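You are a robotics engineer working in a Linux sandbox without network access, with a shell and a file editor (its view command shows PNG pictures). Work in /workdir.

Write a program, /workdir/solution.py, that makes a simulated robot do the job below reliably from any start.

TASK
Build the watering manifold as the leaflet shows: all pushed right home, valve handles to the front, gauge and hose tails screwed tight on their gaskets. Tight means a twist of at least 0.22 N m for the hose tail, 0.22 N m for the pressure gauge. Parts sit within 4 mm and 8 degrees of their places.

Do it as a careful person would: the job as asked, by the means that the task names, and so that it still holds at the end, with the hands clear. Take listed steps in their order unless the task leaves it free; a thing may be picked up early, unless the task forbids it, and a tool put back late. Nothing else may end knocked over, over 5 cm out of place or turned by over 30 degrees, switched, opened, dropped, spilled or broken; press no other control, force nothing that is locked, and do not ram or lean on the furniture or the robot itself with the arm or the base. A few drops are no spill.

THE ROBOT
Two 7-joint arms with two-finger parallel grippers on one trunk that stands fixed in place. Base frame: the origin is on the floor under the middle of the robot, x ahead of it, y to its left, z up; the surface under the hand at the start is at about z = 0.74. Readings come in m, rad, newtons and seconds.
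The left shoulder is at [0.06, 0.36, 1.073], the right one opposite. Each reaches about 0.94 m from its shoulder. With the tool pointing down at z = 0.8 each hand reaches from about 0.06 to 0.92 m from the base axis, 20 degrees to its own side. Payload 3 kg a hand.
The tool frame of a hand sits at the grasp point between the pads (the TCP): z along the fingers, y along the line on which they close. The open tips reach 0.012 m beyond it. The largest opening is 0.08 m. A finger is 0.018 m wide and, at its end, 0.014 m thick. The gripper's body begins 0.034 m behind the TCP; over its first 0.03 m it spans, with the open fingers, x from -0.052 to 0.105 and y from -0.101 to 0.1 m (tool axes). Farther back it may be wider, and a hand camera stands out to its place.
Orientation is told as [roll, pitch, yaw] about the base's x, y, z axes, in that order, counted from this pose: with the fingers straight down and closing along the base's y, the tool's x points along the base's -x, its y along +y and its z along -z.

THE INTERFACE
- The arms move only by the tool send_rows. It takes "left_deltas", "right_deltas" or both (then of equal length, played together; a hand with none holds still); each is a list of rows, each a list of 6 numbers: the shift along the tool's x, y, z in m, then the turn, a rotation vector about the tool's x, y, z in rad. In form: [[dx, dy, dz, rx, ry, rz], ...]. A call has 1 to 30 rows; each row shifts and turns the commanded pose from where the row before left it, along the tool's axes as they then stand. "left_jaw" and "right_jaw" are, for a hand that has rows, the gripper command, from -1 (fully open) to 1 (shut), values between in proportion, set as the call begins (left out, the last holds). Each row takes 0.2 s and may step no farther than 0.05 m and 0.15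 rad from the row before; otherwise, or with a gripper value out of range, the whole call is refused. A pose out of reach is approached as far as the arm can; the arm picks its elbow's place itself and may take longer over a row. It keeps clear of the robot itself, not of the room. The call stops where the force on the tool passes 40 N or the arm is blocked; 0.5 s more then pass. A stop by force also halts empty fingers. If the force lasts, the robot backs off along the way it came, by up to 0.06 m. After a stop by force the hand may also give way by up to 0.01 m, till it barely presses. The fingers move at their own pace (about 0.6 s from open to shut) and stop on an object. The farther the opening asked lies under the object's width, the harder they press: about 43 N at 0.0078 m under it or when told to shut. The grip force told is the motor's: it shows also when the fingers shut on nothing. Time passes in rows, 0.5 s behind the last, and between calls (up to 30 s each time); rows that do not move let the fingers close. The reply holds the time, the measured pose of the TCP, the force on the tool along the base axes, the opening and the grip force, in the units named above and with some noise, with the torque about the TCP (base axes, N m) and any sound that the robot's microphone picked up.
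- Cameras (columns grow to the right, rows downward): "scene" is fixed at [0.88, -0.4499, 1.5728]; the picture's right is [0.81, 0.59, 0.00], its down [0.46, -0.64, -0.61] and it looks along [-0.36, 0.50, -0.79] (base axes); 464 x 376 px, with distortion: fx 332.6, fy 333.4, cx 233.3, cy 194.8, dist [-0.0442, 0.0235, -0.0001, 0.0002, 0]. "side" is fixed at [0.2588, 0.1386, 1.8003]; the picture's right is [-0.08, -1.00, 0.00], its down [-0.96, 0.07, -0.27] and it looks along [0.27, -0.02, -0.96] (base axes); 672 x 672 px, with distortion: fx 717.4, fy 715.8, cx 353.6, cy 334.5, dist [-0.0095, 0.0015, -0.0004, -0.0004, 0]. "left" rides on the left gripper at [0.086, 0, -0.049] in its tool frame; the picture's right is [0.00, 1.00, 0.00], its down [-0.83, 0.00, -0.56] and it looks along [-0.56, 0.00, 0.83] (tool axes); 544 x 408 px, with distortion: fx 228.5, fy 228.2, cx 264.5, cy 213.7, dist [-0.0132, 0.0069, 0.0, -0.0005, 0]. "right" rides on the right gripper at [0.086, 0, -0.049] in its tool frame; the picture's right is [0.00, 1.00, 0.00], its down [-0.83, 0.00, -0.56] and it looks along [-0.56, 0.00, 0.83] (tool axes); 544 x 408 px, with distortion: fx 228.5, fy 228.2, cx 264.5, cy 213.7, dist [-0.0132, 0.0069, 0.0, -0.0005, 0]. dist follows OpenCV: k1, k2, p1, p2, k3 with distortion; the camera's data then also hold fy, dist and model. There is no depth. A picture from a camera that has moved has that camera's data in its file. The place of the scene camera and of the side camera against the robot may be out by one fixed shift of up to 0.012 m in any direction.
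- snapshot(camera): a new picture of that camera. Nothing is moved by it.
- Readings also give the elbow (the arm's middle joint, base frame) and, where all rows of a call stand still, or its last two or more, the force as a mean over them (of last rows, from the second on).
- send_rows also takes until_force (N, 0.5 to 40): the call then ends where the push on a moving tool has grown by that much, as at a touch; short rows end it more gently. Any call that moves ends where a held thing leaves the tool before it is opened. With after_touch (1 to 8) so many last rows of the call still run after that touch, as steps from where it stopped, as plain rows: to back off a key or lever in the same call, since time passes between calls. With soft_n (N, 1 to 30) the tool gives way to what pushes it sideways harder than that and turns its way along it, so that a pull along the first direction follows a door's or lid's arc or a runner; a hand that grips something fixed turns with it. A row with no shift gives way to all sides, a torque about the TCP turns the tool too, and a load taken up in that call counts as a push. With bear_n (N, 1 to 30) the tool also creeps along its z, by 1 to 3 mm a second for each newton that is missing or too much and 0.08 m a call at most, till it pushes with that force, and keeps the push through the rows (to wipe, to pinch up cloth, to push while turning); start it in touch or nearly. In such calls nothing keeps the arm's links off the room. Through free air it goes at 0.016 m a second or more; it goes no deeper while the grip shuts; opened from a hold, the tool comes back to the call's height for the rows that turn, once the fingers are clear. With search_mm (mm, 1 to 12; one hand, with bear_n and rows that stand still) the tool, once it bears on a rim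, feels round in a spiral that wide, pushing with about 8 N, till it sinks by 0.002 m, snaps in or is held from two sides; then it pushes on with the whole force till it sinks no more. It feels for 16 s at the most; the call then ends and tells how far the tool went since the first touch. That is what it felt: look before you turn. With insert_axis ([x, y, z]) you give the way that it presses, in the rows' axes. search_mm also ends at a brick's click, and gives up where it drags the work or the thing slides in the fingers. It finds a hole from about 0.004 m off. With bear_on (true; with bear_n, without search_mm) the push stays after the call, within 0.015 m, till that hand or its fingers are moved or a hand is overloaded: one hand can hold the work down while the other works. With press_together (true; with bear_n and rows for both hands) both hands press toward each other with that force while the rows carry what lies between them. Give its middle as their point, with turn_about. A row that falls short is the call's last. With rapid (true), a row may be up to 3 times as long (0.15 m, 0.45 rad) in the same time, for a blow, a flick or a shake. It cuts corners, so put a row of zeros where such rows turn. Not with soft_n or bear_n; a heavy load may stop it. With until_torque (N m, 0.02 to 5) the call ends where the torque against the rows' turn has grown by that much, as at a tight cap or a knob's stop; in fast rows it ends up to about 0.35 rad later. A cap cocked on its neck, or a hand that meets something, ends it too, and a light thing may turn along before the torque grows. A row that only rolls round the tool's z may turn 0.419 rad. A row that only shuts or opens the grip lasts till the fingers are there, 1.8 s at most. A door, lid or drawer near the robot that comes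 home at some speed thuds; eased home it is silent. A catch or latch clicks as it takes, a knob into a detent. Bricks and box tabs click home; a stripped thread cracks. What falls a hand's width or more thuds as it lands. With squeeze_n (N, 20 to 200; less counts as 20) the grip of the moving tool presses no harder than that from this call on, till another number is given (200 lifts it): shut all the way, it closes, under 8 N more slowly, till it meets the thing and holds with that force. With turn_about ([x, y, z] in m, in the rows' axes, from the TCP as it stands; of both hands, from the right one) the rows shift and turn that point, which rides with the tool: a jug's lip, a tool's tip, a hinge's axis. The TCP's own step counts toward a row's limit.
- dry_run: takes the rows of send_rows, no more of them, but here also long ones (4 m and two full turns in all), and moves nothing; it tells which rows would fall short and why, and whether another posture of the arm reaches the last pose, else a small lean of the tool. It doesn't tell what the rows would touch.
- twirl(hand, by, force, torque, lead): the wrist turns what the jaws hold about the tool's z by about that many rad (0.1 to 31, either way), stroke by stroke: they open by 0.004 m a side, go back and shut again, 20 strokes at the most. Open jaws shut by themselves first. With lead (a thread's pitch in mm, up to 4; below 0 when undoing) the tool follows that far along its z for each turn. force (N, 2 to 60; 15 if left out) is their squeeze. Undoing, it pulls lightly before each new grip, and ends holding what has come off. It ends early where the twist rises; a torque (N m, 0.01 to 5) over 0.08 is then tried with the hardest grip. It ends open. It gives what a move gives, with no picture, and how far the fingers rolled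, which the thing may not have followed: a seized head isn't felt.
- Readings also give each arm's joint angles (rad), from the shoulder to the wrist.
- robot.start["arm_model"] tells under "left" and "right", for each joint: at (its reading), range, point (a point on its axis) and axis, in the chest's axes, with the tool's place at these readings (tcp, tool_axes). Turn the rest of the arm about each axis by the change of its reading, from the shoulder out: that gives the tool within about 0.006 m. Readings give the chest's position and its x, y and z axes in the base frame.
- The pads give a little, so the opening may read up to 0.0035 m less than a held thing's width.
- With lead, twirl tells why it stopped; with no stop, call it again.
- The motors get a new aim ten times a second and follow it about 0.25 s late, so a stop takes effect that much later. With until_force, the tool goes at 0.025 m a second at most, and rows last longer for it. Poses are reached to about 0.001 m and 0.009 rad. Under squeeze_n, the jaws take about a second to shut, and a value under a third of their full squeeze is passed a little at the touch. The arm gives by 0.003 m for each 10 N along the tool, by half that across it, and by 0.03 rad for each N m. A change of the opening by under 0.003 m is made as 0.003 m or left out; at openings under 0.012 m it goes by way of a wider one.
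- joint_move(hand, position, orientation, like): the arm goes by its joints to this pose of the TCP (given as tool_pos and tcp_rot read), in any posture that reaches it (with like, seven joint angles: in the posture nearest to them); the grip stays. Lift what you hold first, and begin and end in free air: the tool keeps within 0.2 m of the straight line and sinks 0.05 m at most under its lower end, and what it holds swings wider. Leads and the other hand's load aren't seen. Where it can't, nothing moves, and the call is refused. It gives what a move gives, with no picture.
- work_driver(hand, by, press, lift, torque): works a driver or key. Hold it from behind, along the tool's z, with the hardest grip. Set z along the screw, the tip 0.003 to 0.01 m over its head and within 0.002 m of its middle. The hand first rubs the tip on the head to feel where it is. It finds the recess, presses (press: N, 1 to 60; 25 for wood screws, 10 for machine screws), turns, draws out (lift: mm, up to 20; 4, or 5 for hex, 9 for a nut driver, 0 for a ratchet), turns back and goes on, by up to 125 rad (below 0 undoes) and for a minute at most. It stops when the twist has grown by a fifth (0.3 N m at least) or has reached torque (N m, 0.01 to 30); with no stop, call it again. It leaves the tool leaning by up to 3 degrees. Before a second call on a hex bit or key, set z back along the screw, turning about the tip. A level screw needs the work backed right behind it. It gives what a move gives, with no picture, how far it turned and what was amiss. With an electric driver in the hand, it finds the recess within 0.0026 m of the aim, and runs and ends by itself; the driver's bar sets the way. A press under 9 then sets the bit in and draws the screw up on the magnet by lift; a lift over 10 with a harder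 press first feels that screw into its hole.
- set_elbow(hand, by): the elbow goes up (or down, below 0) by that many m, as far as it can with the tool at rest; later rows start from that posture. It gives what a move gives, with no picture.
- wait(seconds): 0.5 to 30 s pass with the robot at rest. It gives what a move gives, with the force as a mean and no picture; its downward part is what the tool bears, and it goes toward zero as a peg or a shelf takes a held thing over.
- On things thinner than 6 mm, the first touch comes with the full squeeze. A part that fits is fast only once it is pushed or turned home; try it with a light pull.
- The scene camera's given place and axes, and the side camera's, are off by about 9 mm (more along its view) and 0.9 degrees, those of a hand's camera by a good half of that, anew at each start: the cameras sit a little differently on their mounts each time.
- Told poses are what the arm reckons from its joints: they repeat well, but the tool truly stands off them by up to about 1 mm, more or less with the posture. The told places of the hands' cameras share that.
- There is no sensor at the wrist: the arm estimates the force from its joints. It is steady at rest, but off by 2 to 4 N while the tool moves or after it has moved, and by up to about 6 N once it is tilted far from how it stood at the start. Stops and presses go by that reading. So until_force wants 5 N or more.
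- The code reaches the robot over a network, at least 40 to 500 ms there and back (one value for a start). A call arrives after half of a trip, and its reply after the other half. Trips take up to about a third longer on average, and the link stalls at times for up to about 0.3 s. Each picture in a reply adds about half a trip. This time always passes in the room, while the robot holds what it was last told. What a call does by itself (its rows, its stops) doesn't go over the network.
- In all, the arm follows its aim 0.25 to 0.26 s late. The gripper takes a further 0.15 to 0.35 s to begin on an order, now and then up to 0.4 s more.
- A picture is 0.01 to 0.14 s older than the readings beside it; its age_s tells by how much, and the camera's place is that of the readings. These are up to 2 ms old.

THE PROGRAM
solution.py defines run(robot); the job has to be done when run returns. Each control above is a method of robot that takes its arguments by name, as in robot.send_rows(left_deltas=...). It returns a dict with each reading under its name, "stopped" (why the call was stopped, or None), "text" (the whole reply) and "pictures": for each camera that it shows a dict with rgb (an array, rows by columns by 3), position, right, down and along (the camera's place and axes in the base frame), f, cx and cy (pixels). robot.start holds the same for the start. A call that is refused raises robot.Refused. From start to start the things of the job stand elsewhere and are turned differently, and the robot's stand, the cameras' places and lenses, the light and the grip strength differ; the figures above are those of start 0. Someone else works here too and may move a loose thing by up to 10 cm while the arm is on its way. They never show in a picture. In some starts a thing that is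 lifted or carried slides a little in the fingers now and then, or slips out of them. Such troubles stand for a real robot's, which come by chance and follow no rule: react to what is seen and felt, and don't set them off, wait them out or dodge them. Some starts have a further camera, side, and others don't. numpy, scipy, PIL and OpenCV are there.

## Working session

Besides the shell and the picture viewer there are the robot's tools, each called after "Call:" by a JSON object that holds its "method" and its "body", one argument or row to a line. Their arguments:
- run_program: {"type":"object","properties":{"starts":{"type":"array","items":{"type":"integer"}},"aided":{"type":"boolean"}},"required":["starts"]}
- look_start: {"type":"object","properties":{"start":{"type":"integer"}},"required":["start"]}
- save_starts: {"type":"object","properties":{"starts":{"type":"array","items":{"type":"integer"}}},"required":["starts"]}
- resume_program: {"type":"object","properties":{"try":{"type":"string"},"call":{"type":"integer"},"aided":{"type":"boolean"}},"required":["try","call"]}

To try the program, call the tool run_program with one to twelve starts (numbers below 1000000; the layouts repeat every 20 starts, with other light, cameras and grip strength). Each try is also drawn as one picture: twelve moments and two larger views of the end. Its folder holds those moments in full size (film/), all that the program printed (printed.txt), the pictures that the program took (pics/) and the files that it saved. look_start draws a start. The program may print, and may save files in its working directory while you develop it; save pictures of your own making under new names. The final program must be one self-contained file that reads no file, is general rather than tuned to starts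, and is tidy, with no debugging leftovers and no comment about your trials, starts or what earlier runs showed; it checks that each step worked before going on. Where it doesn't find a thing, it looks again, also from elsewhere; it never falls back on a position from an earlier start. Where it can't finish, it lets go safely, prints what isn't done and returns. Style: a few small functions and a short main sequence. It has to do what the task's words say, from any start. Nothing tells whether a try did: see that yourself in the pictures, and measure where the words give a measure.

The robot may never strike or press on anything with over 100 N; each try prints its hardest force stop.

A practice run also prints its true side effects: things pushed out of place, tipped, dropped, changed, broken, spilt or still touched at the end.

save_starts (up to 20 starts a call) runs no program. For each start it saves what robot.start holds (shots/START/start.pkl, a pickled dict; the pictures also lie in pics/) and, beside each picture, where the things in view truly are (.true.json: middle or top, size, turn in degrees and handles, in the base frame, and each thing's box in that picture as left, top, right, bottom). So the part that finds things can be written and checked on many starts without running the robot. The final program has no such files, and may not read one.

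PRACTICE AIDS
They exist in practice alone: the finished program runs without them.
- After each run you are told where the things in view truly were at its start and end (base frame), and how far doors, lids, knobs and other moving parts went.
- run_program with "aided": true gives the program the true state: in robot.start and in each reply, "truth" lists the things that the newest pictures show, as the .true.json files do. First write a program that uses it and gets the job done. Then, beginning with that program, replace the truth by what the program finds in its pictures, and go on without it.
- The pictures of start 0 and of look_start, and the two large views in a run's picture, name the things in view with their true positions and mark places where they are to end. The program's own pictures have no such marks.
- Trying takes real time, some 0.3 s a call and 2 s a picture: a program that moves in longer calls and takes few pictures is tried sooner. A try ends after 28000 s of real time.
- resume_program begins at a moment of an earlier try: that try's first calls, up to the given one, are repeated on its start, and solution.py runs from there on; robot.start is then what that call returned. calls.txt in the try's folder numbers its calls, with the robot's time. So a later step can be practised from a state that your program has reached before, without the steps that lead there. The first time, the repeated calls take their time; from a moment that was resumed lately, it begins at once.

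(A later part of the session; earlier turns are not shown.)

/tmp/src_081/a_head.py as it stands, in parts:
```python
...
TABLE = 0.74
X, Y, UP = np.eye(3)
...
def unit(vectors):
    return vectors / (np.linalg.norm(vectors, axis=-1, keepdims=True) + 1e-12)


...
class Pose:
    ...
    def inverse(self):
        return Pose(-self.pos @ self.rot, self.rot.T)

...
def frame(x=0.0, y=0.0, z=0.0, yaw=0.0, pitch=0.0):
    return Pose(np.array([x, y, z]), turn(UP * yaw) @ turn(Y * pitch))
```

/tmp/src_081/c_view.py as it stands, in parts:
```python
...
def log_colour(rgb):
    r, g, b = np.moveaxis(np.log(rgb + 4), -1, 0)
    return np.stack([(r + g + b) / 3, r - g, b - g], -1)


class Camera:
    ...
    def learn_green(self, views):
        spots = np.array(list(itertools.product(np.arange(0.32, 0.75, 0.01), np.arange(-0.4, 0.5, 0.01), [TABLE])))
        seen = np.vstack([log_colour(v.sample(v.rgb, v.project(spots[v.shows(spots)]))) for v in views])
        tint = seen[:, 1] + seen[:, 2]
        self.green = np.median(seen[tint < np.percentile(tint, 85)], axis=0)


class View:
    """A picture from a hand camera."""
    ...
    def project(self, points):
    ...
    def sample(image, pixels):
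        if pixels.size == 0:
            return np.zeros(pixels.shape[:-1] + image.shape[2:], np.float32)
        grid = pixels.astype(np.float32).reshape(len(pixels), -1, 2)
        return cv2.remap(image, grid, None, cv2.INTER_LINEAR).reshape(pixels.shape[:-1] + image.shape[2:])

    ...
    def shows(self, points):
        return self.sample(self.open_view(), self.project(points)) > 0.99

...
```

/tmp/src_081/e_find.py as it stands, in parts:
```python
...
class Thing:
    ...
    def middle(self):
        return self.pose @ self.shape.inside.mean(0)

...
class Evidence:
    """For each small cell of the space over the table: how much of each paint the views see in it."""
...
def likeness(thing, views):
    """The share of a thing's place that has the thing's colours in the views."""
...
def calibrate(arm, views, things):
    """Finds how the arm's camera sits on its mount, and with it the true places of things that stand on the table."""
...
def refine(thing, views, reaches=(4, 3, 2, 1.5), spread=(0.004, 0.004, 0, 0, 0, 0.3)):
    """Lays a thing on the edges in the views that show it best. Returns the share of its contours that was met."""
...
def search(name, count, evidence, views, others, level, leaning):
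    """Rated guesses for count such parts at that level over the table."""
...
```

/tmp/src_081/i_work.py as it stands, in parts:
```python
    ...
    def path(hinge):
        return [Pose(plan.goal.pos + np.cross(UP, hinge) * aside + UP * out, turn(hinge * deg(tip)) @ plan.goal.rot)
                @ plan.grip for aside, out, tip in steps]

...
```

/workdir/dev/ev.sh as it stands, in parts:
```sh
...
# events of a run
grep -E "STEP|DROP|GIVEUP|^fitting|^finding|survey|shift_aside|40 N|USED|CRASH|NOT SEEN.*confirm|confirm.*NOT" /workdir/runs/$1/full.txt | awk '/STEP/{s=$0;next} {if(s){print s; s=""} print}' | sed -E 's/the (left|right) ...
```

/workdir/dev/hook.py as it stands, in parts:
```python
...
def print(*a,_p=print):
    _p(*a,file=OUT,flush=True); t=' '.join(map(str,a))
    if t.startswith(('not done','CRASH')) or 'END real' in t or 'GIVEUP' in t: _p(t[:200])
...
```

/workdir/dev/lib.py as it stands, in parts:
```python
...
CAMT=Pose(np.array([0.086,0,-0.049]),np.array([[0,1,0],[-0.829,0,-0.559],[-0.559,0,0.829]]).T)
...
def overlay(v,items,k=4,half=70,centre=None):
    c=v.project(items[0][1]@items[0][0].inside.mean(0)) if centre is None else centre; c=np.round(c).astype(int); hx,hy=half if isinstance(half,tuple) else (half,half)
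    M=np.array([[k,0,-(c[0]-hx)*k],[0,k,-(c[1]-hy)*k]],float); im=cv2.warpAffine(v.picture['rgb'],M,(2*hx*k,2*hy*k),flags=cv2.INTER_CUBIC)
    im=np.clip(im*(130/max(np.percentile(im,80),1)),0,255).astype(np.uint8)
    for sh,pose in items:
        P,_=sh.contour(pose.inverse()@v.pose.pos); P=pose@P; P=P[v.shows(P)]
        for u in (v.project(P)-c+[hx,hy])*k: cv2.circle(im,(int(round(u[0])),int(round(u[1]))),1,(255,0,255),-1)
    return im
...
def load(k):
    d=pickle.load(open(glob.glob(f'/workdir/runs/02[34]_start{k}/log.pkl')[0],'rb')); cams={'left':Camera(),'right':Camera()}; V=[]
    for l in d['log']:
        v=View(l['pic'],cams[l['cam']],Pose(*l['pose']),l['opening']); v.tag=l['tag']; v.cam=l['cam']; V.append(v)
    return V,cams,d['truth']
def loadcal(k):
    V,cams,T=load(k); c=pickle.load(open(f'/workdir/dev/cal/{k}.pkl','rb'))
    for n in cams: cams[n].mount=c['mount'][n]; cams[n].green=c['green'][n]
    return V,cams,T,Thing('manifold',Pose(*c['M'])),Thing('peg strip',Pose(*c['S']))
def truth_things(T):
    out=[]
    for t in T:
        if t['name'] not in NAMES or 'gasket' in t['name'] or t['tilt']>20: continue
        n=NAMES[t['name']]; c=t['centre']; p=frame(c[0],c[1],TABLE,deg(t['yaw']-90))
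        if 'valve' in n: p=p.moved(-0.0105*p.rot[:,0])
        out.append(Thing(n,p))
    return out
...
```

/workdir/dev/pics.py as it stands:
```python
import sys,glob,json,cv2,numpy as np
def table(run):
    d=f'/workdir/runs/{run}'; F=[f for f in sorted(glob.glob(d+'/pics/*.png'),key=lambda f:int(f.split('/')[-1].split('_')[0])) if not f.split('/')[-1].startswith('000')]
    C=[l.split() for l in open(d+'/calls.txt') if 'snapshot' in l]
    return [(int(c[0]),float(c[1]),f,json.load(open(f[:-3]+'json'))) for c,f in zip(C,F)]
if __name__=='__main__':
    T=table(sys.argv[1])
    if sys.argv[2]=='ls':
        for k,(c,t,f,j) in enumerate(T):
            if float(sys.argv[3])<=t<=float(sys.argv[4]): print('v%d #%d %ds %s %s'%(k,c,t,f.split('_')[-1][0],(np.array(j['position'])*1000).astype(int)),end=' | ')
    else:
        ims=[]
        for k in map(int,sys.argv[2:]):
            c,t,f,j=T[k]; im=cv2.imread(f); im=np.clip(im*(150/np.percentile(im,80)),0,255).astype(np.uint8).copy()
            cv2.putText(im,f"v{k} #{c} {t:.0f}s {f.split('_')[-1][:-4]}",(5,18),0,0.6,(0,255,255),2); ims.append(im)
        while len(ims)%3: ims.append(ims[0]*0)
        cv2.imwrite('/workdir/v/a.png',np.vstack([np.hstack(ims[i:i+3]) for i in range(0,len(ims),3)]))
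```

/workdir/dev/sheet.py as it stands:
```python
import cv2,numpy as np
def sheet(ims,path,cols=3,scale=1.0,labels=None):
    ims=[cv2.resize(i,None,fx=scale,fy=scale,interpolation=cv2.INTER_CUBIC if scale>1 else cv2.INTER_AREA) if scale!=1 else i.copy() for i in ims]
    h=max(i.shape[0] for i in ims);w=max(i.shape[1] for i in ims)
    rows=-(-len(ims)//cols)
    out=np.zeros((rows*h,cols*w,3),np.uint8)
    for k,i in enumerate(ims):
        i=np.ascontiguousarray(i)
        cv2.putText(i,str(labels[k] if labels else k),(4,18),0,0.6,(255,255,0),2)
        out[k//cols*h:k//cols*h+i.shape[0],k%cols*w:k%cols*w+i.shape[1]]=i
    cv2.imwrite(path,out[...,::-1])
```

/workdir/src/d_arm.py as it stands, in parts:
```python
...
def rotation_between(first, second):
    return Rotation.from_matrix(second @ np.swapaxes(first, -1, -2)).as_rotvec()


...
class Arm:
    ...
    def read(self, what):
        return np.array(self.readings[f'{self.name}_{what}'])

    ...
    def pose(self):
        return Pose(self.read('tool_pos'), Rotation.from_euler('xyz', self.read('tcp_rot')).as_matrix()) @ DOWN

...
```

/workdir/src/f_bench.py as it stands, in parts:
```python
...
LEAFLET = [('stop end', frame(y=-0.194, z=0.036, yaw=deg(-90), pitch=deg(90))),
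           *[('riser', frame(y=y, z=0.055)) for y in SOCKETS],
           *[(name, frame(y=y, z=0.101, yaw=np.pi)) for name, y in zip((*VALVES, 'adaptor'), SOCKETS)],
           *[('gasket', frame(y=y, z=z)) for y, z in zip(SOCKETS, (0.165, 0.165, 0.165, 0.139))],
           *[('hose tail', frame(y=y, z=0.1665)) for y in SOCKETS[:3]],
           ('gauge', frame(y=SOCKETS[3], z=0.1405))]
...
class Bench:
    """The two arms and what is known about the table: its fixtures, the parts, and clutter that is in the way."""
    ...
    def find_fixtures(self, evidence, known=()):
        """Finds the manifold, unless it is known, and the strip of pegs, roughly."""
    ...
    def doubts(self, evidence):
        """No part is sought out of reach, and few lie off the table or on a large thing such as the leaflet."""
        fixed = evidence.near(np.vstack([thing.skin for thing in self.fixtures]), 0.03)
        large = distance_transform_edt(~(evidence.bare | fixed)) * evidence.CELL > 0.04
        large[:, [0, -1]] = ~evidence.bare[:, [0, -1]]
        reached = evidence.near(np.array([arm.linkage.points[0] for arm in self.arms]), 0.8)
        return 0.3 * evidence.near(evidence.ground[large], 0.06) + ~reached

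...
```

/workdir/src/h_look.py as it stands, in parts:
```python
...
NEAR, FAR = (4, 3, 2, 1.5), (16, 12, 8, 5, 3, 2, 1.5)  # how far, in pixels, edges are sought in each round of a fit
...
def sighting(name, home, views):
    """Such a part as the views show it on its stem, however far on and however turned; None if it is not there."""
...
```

View /workdir/v/a.png

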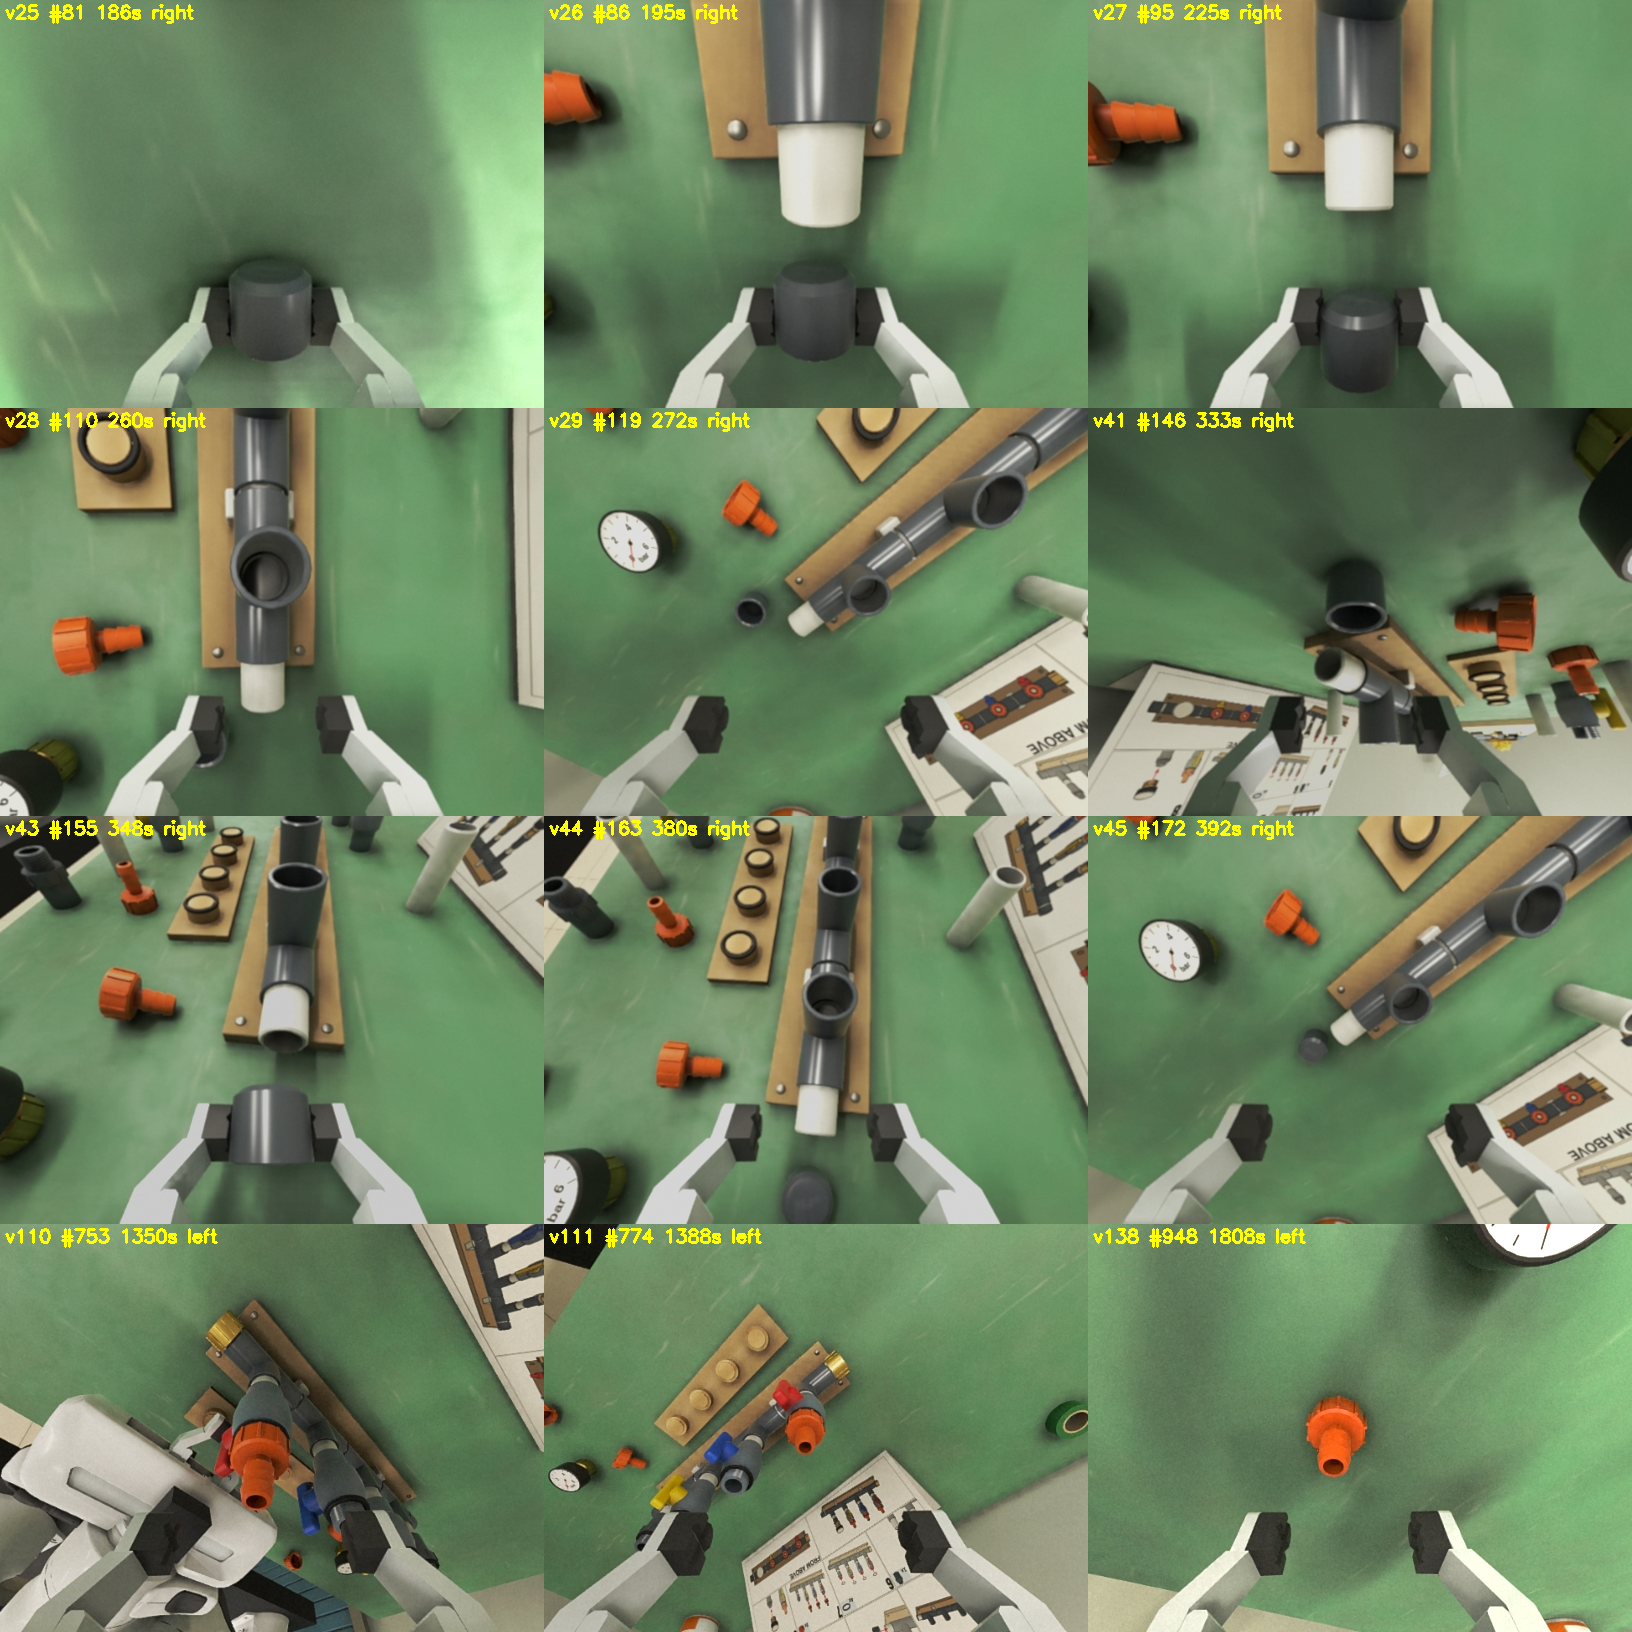

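```bash
cd /workdir; python dev/pics.py 087_start44 20 21 22 23 24 42; cp v/a.png v/b.png; python dev/pics.py 087_start49 34 35 36 37 38 50; python - <<'P'
import cv2,numpy as np
cv2.imwrite('/workdir/v/a.png',np.vstack([cv2.imread('/workdir/v/b.png'),cv2.imread('/workdir/v/a.png')]))
P
for r in 44 49; do awk '{print $1,$2,$4}' runs/087_start$r/calls.txt | sed -n 44,165p | awk '{printf "%s:%s:%s ",$1,$2,substr($3,1,2)}'; echo; break; done
```

```text
44:111.5:se 45:118.1:se 46:119.0:se 47:119.1:sn 48:120.2:se 49:122.8:se 50:124.5:se 51:124.6:sn 52:127.0:se 53:128.2:se 54:130.5:se 55:131.5:se 56:133.5:se 57:134.5:se 58:136.3:se 59:152.2:se 60:155.3:se 61:156.1:se 62:156.2:sn 63:157.2:se 64:159.8:se 65:161.4:se 66:161.5:sn 67:163.2:se 68:164.4:se 69:169.8:se 70:170.8:se 71:173.1:se 72:174.3:se 73:176.1:se 74:177.2:se 75:179.8:se 76:180.6:se 77:180.7:sn 78:181.7:se 79:184.3:se 80:185.5:se 81:185.5:sn 82:187.2:se 83:188.2:se 84:194.2:se 85:195.4:se 86:195.4:sn 87:198.4:se 88:199.5:se 89:216.7:se 90:219.7:se 91:221.3:se 92:222.5:se 93:223.6:se 94:224.8:se 95:224.9:sn 96:227.8:se 97:228.5:se 98:229.3:se 99:230.1:se 100:230.9:se 101:231.7:se 102:232.6:se 103:233.4:se 104:234.2:se 105:236.2:se 106:253.4:se 107:256.9:se 108:258.1:se 109:259.9:se 110:259.9:sn 111:261.1:se 112:262.8:se 113:263.6:se 114:264.8:se 115:266.6:se 116:268.0:se 117:269.0:se 118:271.4:se 119:271.5:sn 120:274.8:se 121:274.9:sn 122:279.6:se 123:281.2:se 124:281.3:sn 125:283.4:se 126:283.5:sn 127:286.6:se 128:286.7:sn 129:289.8:se 130:289.9:sn 131:291.9:se 132:292.0:sn 133:295.3:se 134:296.9:se 135:296.9:sn 136:299.0:se 137:299.1:sn 138:302.1:se 139:302.2:sn 140:305.3:se 141:305.4:sn 142:307.4:se 143:307.5:sn 144:331.6:se 145:332.6:se 146:332.7:sn 147:333.6:se 148:336.2:se 149:337.9:se 150:338.0:sn 151:339.7:se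 152:340.9:se 153:346.5:se 154:347.7:se 155:347.8:sn 156:354.1:se 157:354.9:se 158:356.3:se 159:373.4:se 160:377.5:se 161:378.7:se 162:380.4:se 163:380.5:sn 164:381.7:se 165:383.5:se 
```

View /workdir/v/a.png

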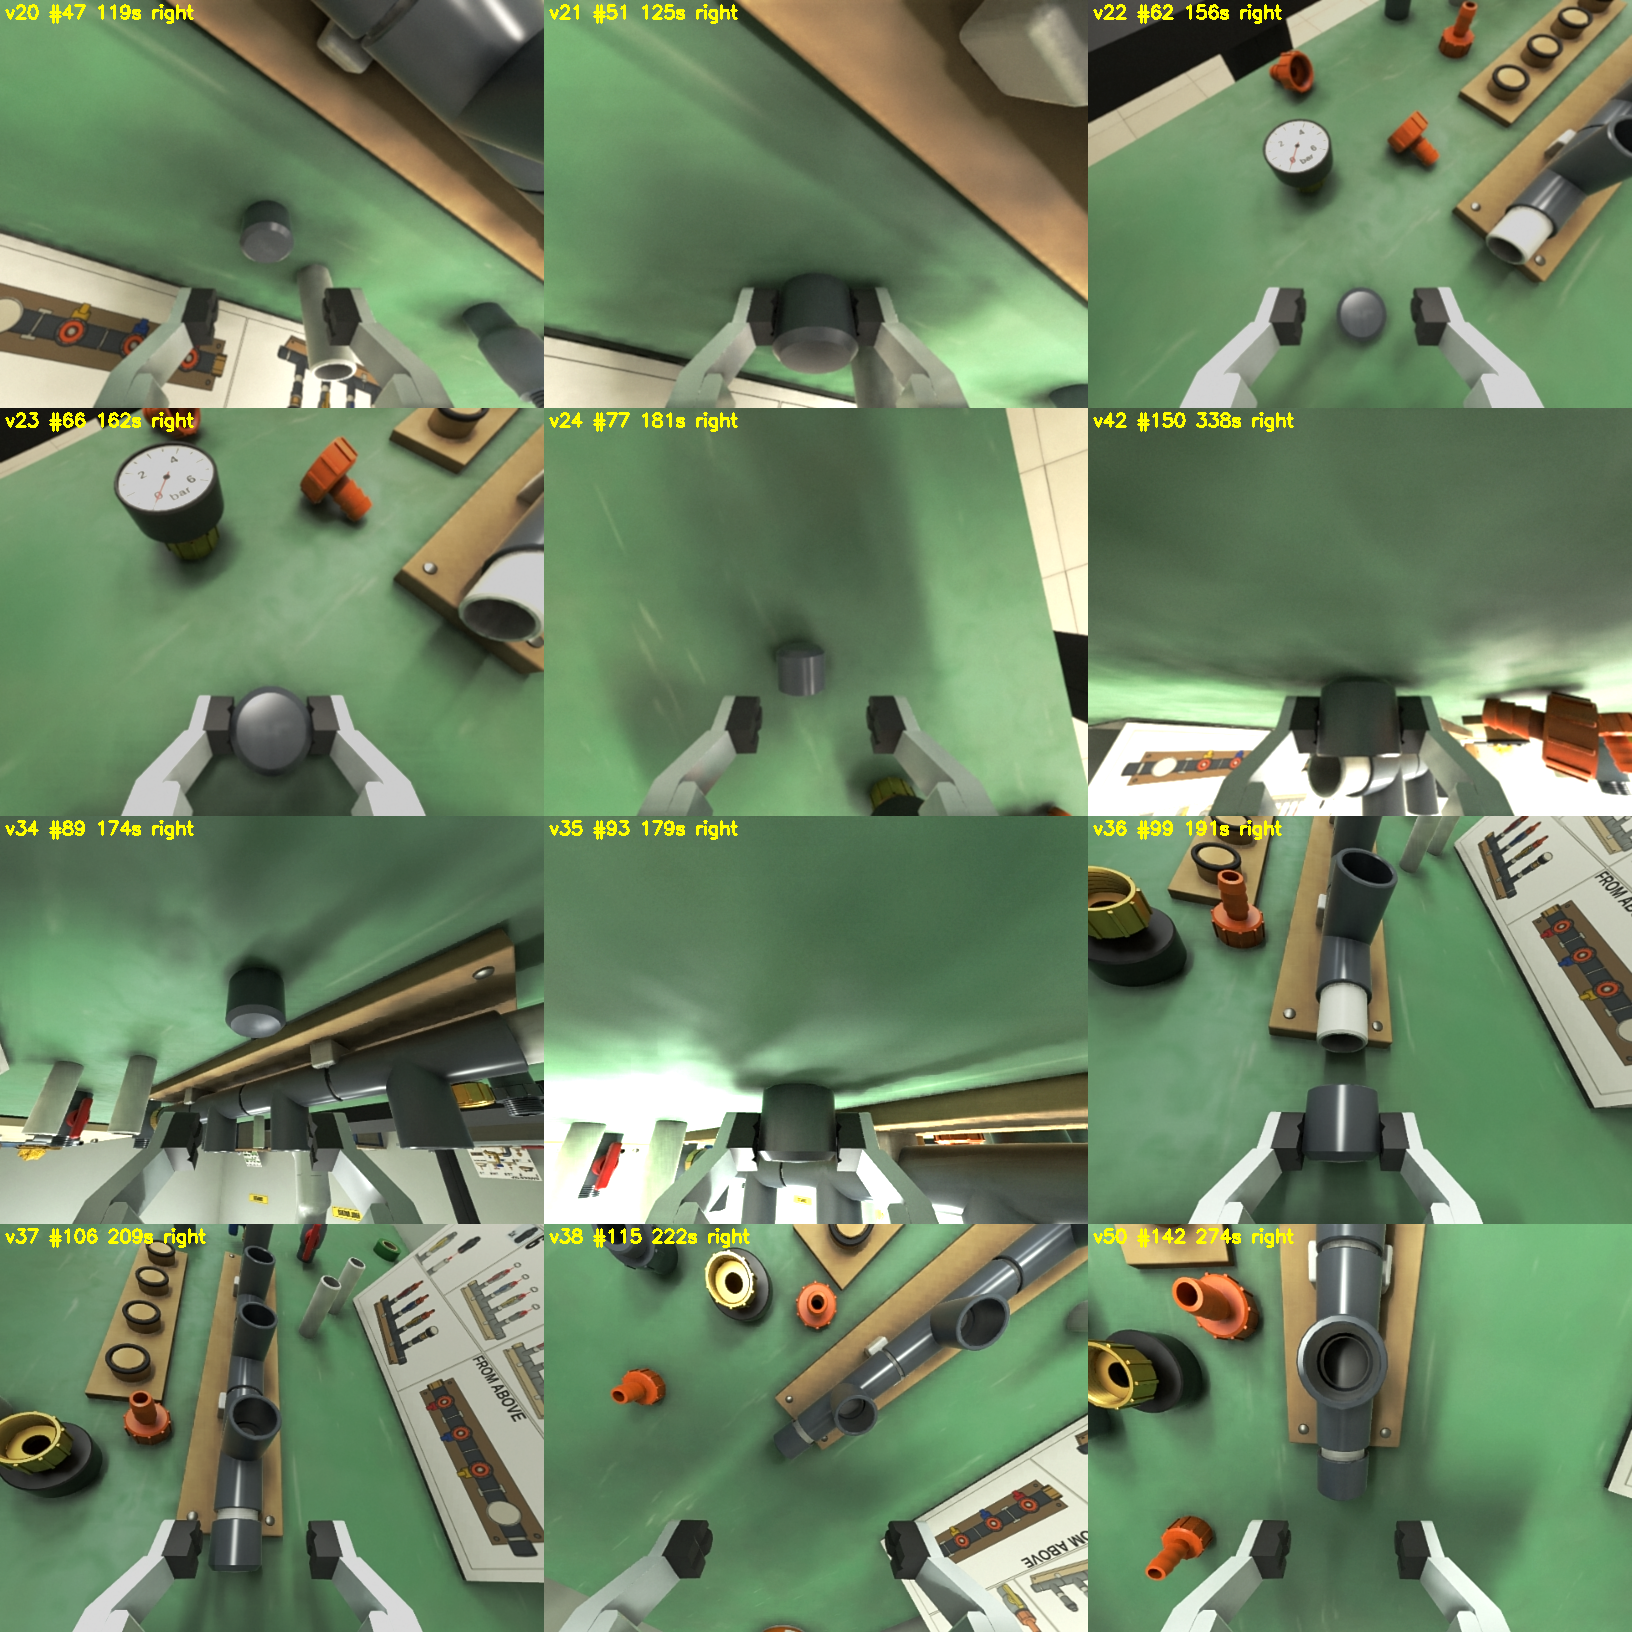

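```bash
cd /workdir; ls shots | head -3; cat > dev/offline.py <<'P'
exec(open('/workdir/dev/lib.py').read())
from pics import table
import os
class Fake:
    def __init__(s): s.start=pickle.load(open(sorted(glob.glob('/workdir/shots/*/start.pkl'))[0],'rb'))
def views_of(run,b):
    V=[]
    for c,t,f,j in table(run):
        cam=f.split('_')[-1][:-4]; arm=b.arms[cam=='right']; j=dict(j,rgb=cv2.imread(f)[...,::-1].copy())
        V.append(lambda op=0.08,j=j,arm=arm,cam=cam:mk(j,arm,cam,op))
    return V
def mk(j,arm,cam,op):
    v=View(j,arm.camera,None,op); v.tool=v.told@CAMT.inverse(); v.cam=cam; return v
def setup(run):
    b=Bench(Fake()); V=views_of(run,b); f=f'/workdir/runs/{run}/cal.pkl'
    if os.path.exists(f):
        d=pickle.load(open(f,'rb')); b.fixtures=[Thing(n,Pose(p,r)) for n,p,r in d['fix']]
        for a,(m,g) in zip(b.arms,d['cams']): a.camera.mount,a.camera.green=m,g
        return b,V
    S=[v() for v in V[:20]]
    for a in b.arms: a.camera.learn_green([v for v in S[:10] if v.cam==a.name])
    b.find_fixtures(Evidence(S[:10]))
    for a in reversed(b.arms): print('cal',calibrate(a,[v for v in S[10:] if v.cam==a.name],b.fixtures))
    pickle.dump(dict(fix=[(t.name,t.pose.pos,t.pose.rot) for t in b.fixtures],cams=[(a.camera.mount,a.camera.green) for a in b.arms]),open(f,'wb'))
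    return b,V
P
cat > /tmp/cap.py <<'P'
exec(open('/workdir/dev/offline.py').read())
ang=np.arange(12)*np.pi/6; circle=np.c_[np.cos(ang),np.sin(ang),0*ang]
def stats(pose,views):
    out=[]
    for v in views:
        P=pose@(circle*0.006+UP*0.0275); R=pose@(circle*0.0143+UP*0.027)
        if v.shows(R).all() and unit(v.pose.pos-P[0])[2]>0.5:
            l=lambda P:log_colour(v.sample(v.rgb,v.project(P)))[:,0]-v.camera.green[0]
            out.append((np.median(l(P)),np.median(l(R))))
    out=np.array(out); return 'n%d centre %.2f [%.2f %.2f] rim %.2f diff %.2f [%.2f %.2f]'%(len(out),np.median(out[:,0]),out[:,0].min(),out[:,0].max(),np.median(out[:,1]),np.median(out[:,0]-out[:,1]),(out[:,0]-out[:,1]).min(),(out[:,0]-out[:,1]).max())
if __name__=='__main__':
  for k in range(20):
    try: V,cams,T,M,S=loadcal(k)
    except Exception as e: continue
    t=[x for x in truth_things(T) if x.name=='stop end'][0]; refine(t,V); print(k,stats(t.pose,V[:10]))
  b,V=setup('087_start44')
  for lo,hi in ((0,20),(31,41),(47,57)):
    views=[v() for v in V[lo:hi]]; ev=Evidence(views); b.parts=[]; ev.doubt=b.doubts(ev)
    G=sorted(search('stop end',1,ev,views,b.fixtures,0,False),key=lambda g:-g[0])
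    print([('%.2f'%r,t.middle.round(3),int(np.degrees(t.pose.tilt))) for r,t in G[:3]]); t=G[0][1]
    print('44',lo,stats(frame(*t.middle[:2],TABLE),views[:10]))
P
python /tmp/cap.py
```

```text
0
1
10
0 n6 centre -0.17 [-0.41 0.67] rim -0.21 diff 0.05 [-0.03 0.63]
1 n6 centre -0.16 [-0.30 0.35] rim -0.18 diff 0.05 [-0.10 0.46]
2 n5 centre -0.23 [-0.30 -0.12] rim -0.24 diff 0.01 [-0.06 0.14]
3 n1 centre -0.51 [-0.51 -0.51] rim -0.50 diff -0.01 [-0.01 -0.01]
4 n4 centre -0.15 [-0.32 0.00] rim -0.12 diff 0.02 [-0.07 0.06]
5 n7 centre -0.30 [-0.37 0.37] rim -0.26 diff 0.05 [-0.08 0.42]
6 n1 centre -0.23 [-0.23 -0.23] rim -0.18 diff -0.04 [-0.04 -0.04]
7 n3 centre -0.23 [-0.31 -0.13] rim -0.19 diff -0.04 [-0.07 0.08]
8 n6 centre -0.08 [-0.18 0.08] rim -0.07 diff -0.02 [-0.15 0.23]
9 n2 centre -0.29 [-0.38 -0.21] rim -0.28 diff -0.02 [-0.02 -0.01]
10 n3 centre -0.30 [-0.31 -0.14] rim -0.32 diff 0.01 [-0.12 0.06]
11 n5 centre -0.26 [-0.33 -0.11] rim -0.18 diff -0.08 [-0.14 0.07]
12 n3 centre -0.39 [-0.43 -0.27] rim -0.37 diff -0.02 [-0.11 0.12]
13 n4 centre -0.22 [-0.30 0.68] rim -0.22 diff 0.01 [-0.06 0.66]
14 n3 centre -0.32 [-0.33 -0.07] rim -0.27 diff 0.00 [-0.06 0.08]
15 n4 centre -0.16 [-0.24 -0.11] rim -0.14 diff -0.01 [-0.06 0.06]
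16 n6 centre -0.13 [-0.36 0.33] rim -0.11 diff -0.02 [-0.12 0.41]
17 n6 centre -0.15 [-0.30 0.28] rim -0.17 diff 0.07 [-0.06 0.28]
18 n4 centre -0.18 [-0.28 0.22] rim -0.24 diff 0.05 [-0.01 0.18]
19 n5 centre -0.16 [-0.20 -0.12] rim -0.13 diff -0.01 [-0.11 0.08]
cal 0.74249256
cal 0.77870446
[('1.74', array([0.729, 0.031, 0.757]), 0), ('1.65', array([0.727, 0.032, 0.751]), 95), ('1.64', array([0.729, 0.034, 0.752]), 89)]
44 0 n6 centre -0.22 [-0.33 -0.12] rim -0.22 diff -0.00 [-0.07 0.09]
[('2.10', array([ 0.58 , -0.144,  0.754]), 7), ('1.73', array([0.357, 0.065, 0.749]), 82), ('1.66', array([0.355, 0.066, 0.757]), 0)]
44 31 n7 centre -1.33 [-1.76 -0.60] rim -0.30 diff -1.04 [-1.64 -0.36]
[('2.32', array([ 0.618, -0.154,  0.757]), 0)]
44 47 n5 centre -0.21 [-0.30 0.37] rim -0.18 diff 0.03 [-0.09 0.37]
```

```bash
cd /workdir; cat > /tmp/conf.py <<'P'
exec(open('/workdir/dev/offline.py').read())
ims=[]
for run,k,step,op in (('087_start49',37,0,0.048),('087_start44',110,13,0.066)):
    b,V=setup(run); name,place=LEAFLET[step]; home=b.fixtures[0].pose@place; v=V[k](op)
    s=sighting(name,home,[v]); t=s or Thing(name,home)
    print(run,name,s is not None,(t.pose.pos-home.pos)*1000,np.degrees(rotation_between(home.rot,t.pose.rot)),likeness(t,[v]),refine(replace(t),[v],NEAR,(0.001,)*3+(0.03,0.03,0.1)))
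    ims.append(overlay(v,[(t.shape,t.pose)]))
cv2.imwrite('/workdir/v/a.png',np.hstack(ims)[...,::-1])
P
python /tmp/conf.py; grep -h "confirm" runs/06[5-9]*/full.txt runs/070*/full.txt runs/081*/full.txt | grep -E "stop end" | sed -E 's/ +/ /g' | cut -d' ' -f4- | cut -c1-90 | head -40;  grep -h "confirm" runs/069*/full.txt runs/070*/full.txt runs/081*/full.txt | grep -E "tail|gauge" | sed -E 's/.*confirm//; s/ +/ /g; s/\] \[.*//' | tr '\n' ';'
```

```text
cal 0.7890875
cal 0.7658567
087_start49 stop end True [ 1.881  -2.133  -3.2981] [-1.1102 -0.1458  0.0822] 0.84556323 0.76555884
087_start44 hose tail True [-1.1368  1.0714  3.6803] [ 2.2466 -1.0662  0.    ] 0.8991533 0.4121302
v25 confirm stop end SEEN met 0.72 like 0.88 d [-0.5 -1.2 -3.4] [-1.9 -0.2 -1.1] true [0.6
v28 confirm stop end SEEN met 0.71 like 0.77 d [-1.3 -0.6 -2.6] [-1. 0. 0.3] true [0.568, 
v23 confirm stop end SEEN met 0.65 like 0.59 d [-1.2 -0.9 -0.2] [ 1.8 0.1 -0.9] true [0.61
v25 confirm stop end SEEN met 0.72 like 0.47 d [-0.2 -0.8 -0.1] [ 2. 0. -0.4] true [0.668,
v25 confirm stop end SEEN met 0.63 like 0.65 d [-0.5 -1.6 1.1] [ 3.9 -0. -0.6] true [0.568
v55 confirm stop end SEEN met 0.69 like 0.63 d [-1.3 0.8 -0.1] [ 2.1 -1.2 0.3] true [0.568
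v25 confirm stop end SEEN met 0.66 like 0.76 d [ 1.1 -1.3 -1.9] [-1.4 -0.1 -0.5] true [0.5
v25 confirm stop end SEEN met 0.65 like 0.39 d [ 1.8 -2.4 -0.2] [ 2. -0.5 0.5] true [0.618
v23 confirm stop end SEEN met 0.65 like 0.60 d [-1.1 0.3 -0.1] [ 2. -0.1 0.3] true [0.568,
v23 confirm stop end SEEN met 0.75 like 0.54 d [ 0.1 -0.1 0.1] [ 1.6 0.5 -0.1] true [0.568
v25 confirm stop end SEEN met 0.68 like 0.51 d [ 0.1 -0.4 -0.4] [ 1.8 -0.2 -0.3] true [0.5
v25 confirm stop end SEEN met 0.64 like 0.47 d [-0.7 -0.8 0.2] [2.1 0.8 1. ] true [0.618, 
v25 confirm stop end SEEN met 0.67 like 0.56 d [-0.2 -0.2 -0.1] [ 1.8 -0.3 0.5] true [0.66
v23 confirm stop end SEEN met 0.64 like 0.47 d [-0.7 0.6 -0.2] [ 2. -0.7 -0. ] true [0.568
v23 confirm stop end SEEN met 0.62 like 0.53 d [ 0.8 -1.4 1.3] [ 4. -0.4 0.7] true [0.568,
v25 confirm stop end SEEN met 0.65 like 0.46 d [-0.7 -4.5 0. ] [ 2.3 -0.1 -0.4] true [0.51
v40 confirm stop end SEEN met 0.69 like 0.67 d [-0. -1.9 -1. ] [ 2.7 -0.9 0.2] true [0.518
v25 confirm stop end SEEN met 0.67 like 0.40 d [-2.7 -1.1 -0.1] [ 1.8 -0.6 0.7] true [0.61
v25 confirm stop end SEEN met 0.66 like 0.60 d [-0.8 0.7 -0.2] [1.8 0.6 0.5] true [0.518, 
v23 confirm stop end SEEN met 0.61 like 0.35 d [-0.2 0.5 -0.2] [ 0.9 -0.1 0.4] true [0.568
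v37 confirm stop end SEEN met 0.60 like 0.47 d [-0.5 -0.4 0.1] [ 2.1 -0.1 -0.6] true [0.51
v25 confirm stop end SEEN met 0.70 like 0.59 d [-1. 0.6 -0.3] [1.9 0.2 0.4] true [0.518, -
v25 confirm stop end SEEN met 0.67 like 0.44 d [-0.5 -0.4 -0.3] [ 1.9 -0.3 0.1] true [0.51
v24 confirm stop end SEEN met 0.61 like 0.60 d [ 0.6 -2. 1.2] [ 4.1 -0.1 1.3] true [0.668,
v27 confirm stop end SEEN met 0.71 like 0.88 d [ 0.7 -2.5 -3. ] [-2.3 -0.5 -0.8] true [0.6
 hose tail SEEN met 0.76 like 0.87 d [-0. 0.3 0.5; hose tail SEEN met 0.75 like 0.95 d [-0.2 0.7 0.6; hose tail SEEN met 0.80 like 0.89 d [-0.3 -0.2 1. ; gauge SEEN met 0.65 like 0.32 d [-0.3 -0.5 0.3; hose tail SEEN met 0.80 like 0.79 d [-0. -1.2 -0. ; hose tail SEEN met 0.84 like 0.90 d [-0.4 -0.7 0.2; hose tail SEEN met 0.73 like 0.80 d [-0.5 -0.8 -0.2; hose tail SEEN met 0.35 like 0.78 d [-1.9 0.6 -0.3; hose tail SEEN met 0.83 like 0.90 d [-0.1 0.2 0.9; gauge SEEN met 0.70 like 0.38 d [ 0.2 -0.8 1. ; hose tail SEEN met 0.70 like 0.92 d [-1. 1. 0.8; hose tail SEEN met 0.80 like 0.82 d [-0.3 -0.6 0.7; hose tail SEEN met 0.79 like 0.96 d [ 0.8 -0.5 0.3; hose tail SEEN met 0.42 like 0.70 d [-1.3 0.6 0.9; hose tail SEEN met 0.85 like 0.86 d [-0.7 -1. 0.4; gauge SEEN met 0.79 like 0.37 d [-0.8 -1.3 0.8; hose tail SEEN met 0.74 like 0.81 d [-0.7 0. -0.1; hose tail SEEN met 0.83 like 0.83 d [ 0.2 -0.4 0.7; hose tail SEEN met 0.87 like 0.91 d [-0.8 -1.3 0.2; gauge SEEN met 0.87 like 0.36 d [-0.1 -0.4 0.4; hose tail SEEN met 0.73 like 0.94 d [ 0.1 -0.3 -0.2; hose tail SEEN met 0.87 like 0.82 d [-1.6 0. 0.2; hose tail SEEN met 0.30 like 0.75 d [-1.7 1.4 -3.4; hose tail SEEN met 0.70 like 0.94 d [ 0.4 -1.1 -0.2; gauge SEEN met 0.78 like 0.38 d [ 0. -0.8 0.3; hose tail SEEN met 0.73 like 0.93 d [ 0.2 -0.8 0.1; hose tail SEEN met 0.86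 like 0.81 d [-1.4 -0.2 0.9; hose tail SEEN met 0.50 like 0.76 d [-1.1 -1.6 2.8; gauge SEEN met 0.74 like 0.36 d [-1.3 0.1 0.6; hose tail SEEN met 0.60 like 0.93 d [-0.9 2.2 2.9; hose tail SEEN met 0.87 like 0.88 d [ 0.3 -0.4 1.3; hose tail SEEN met 0.80 like 0.73 d [-0.7 -2.2 -0. ; hose tail SEEN met 0.80 like 0.92 d [ 0. -1.3 -0.2; hose tail SEEN met 0.83 like 0.91 d [0.4 0.2 0.5; gauge SEEN met 0.86 like 0.37 d [-0.9 0. 0.1;
```

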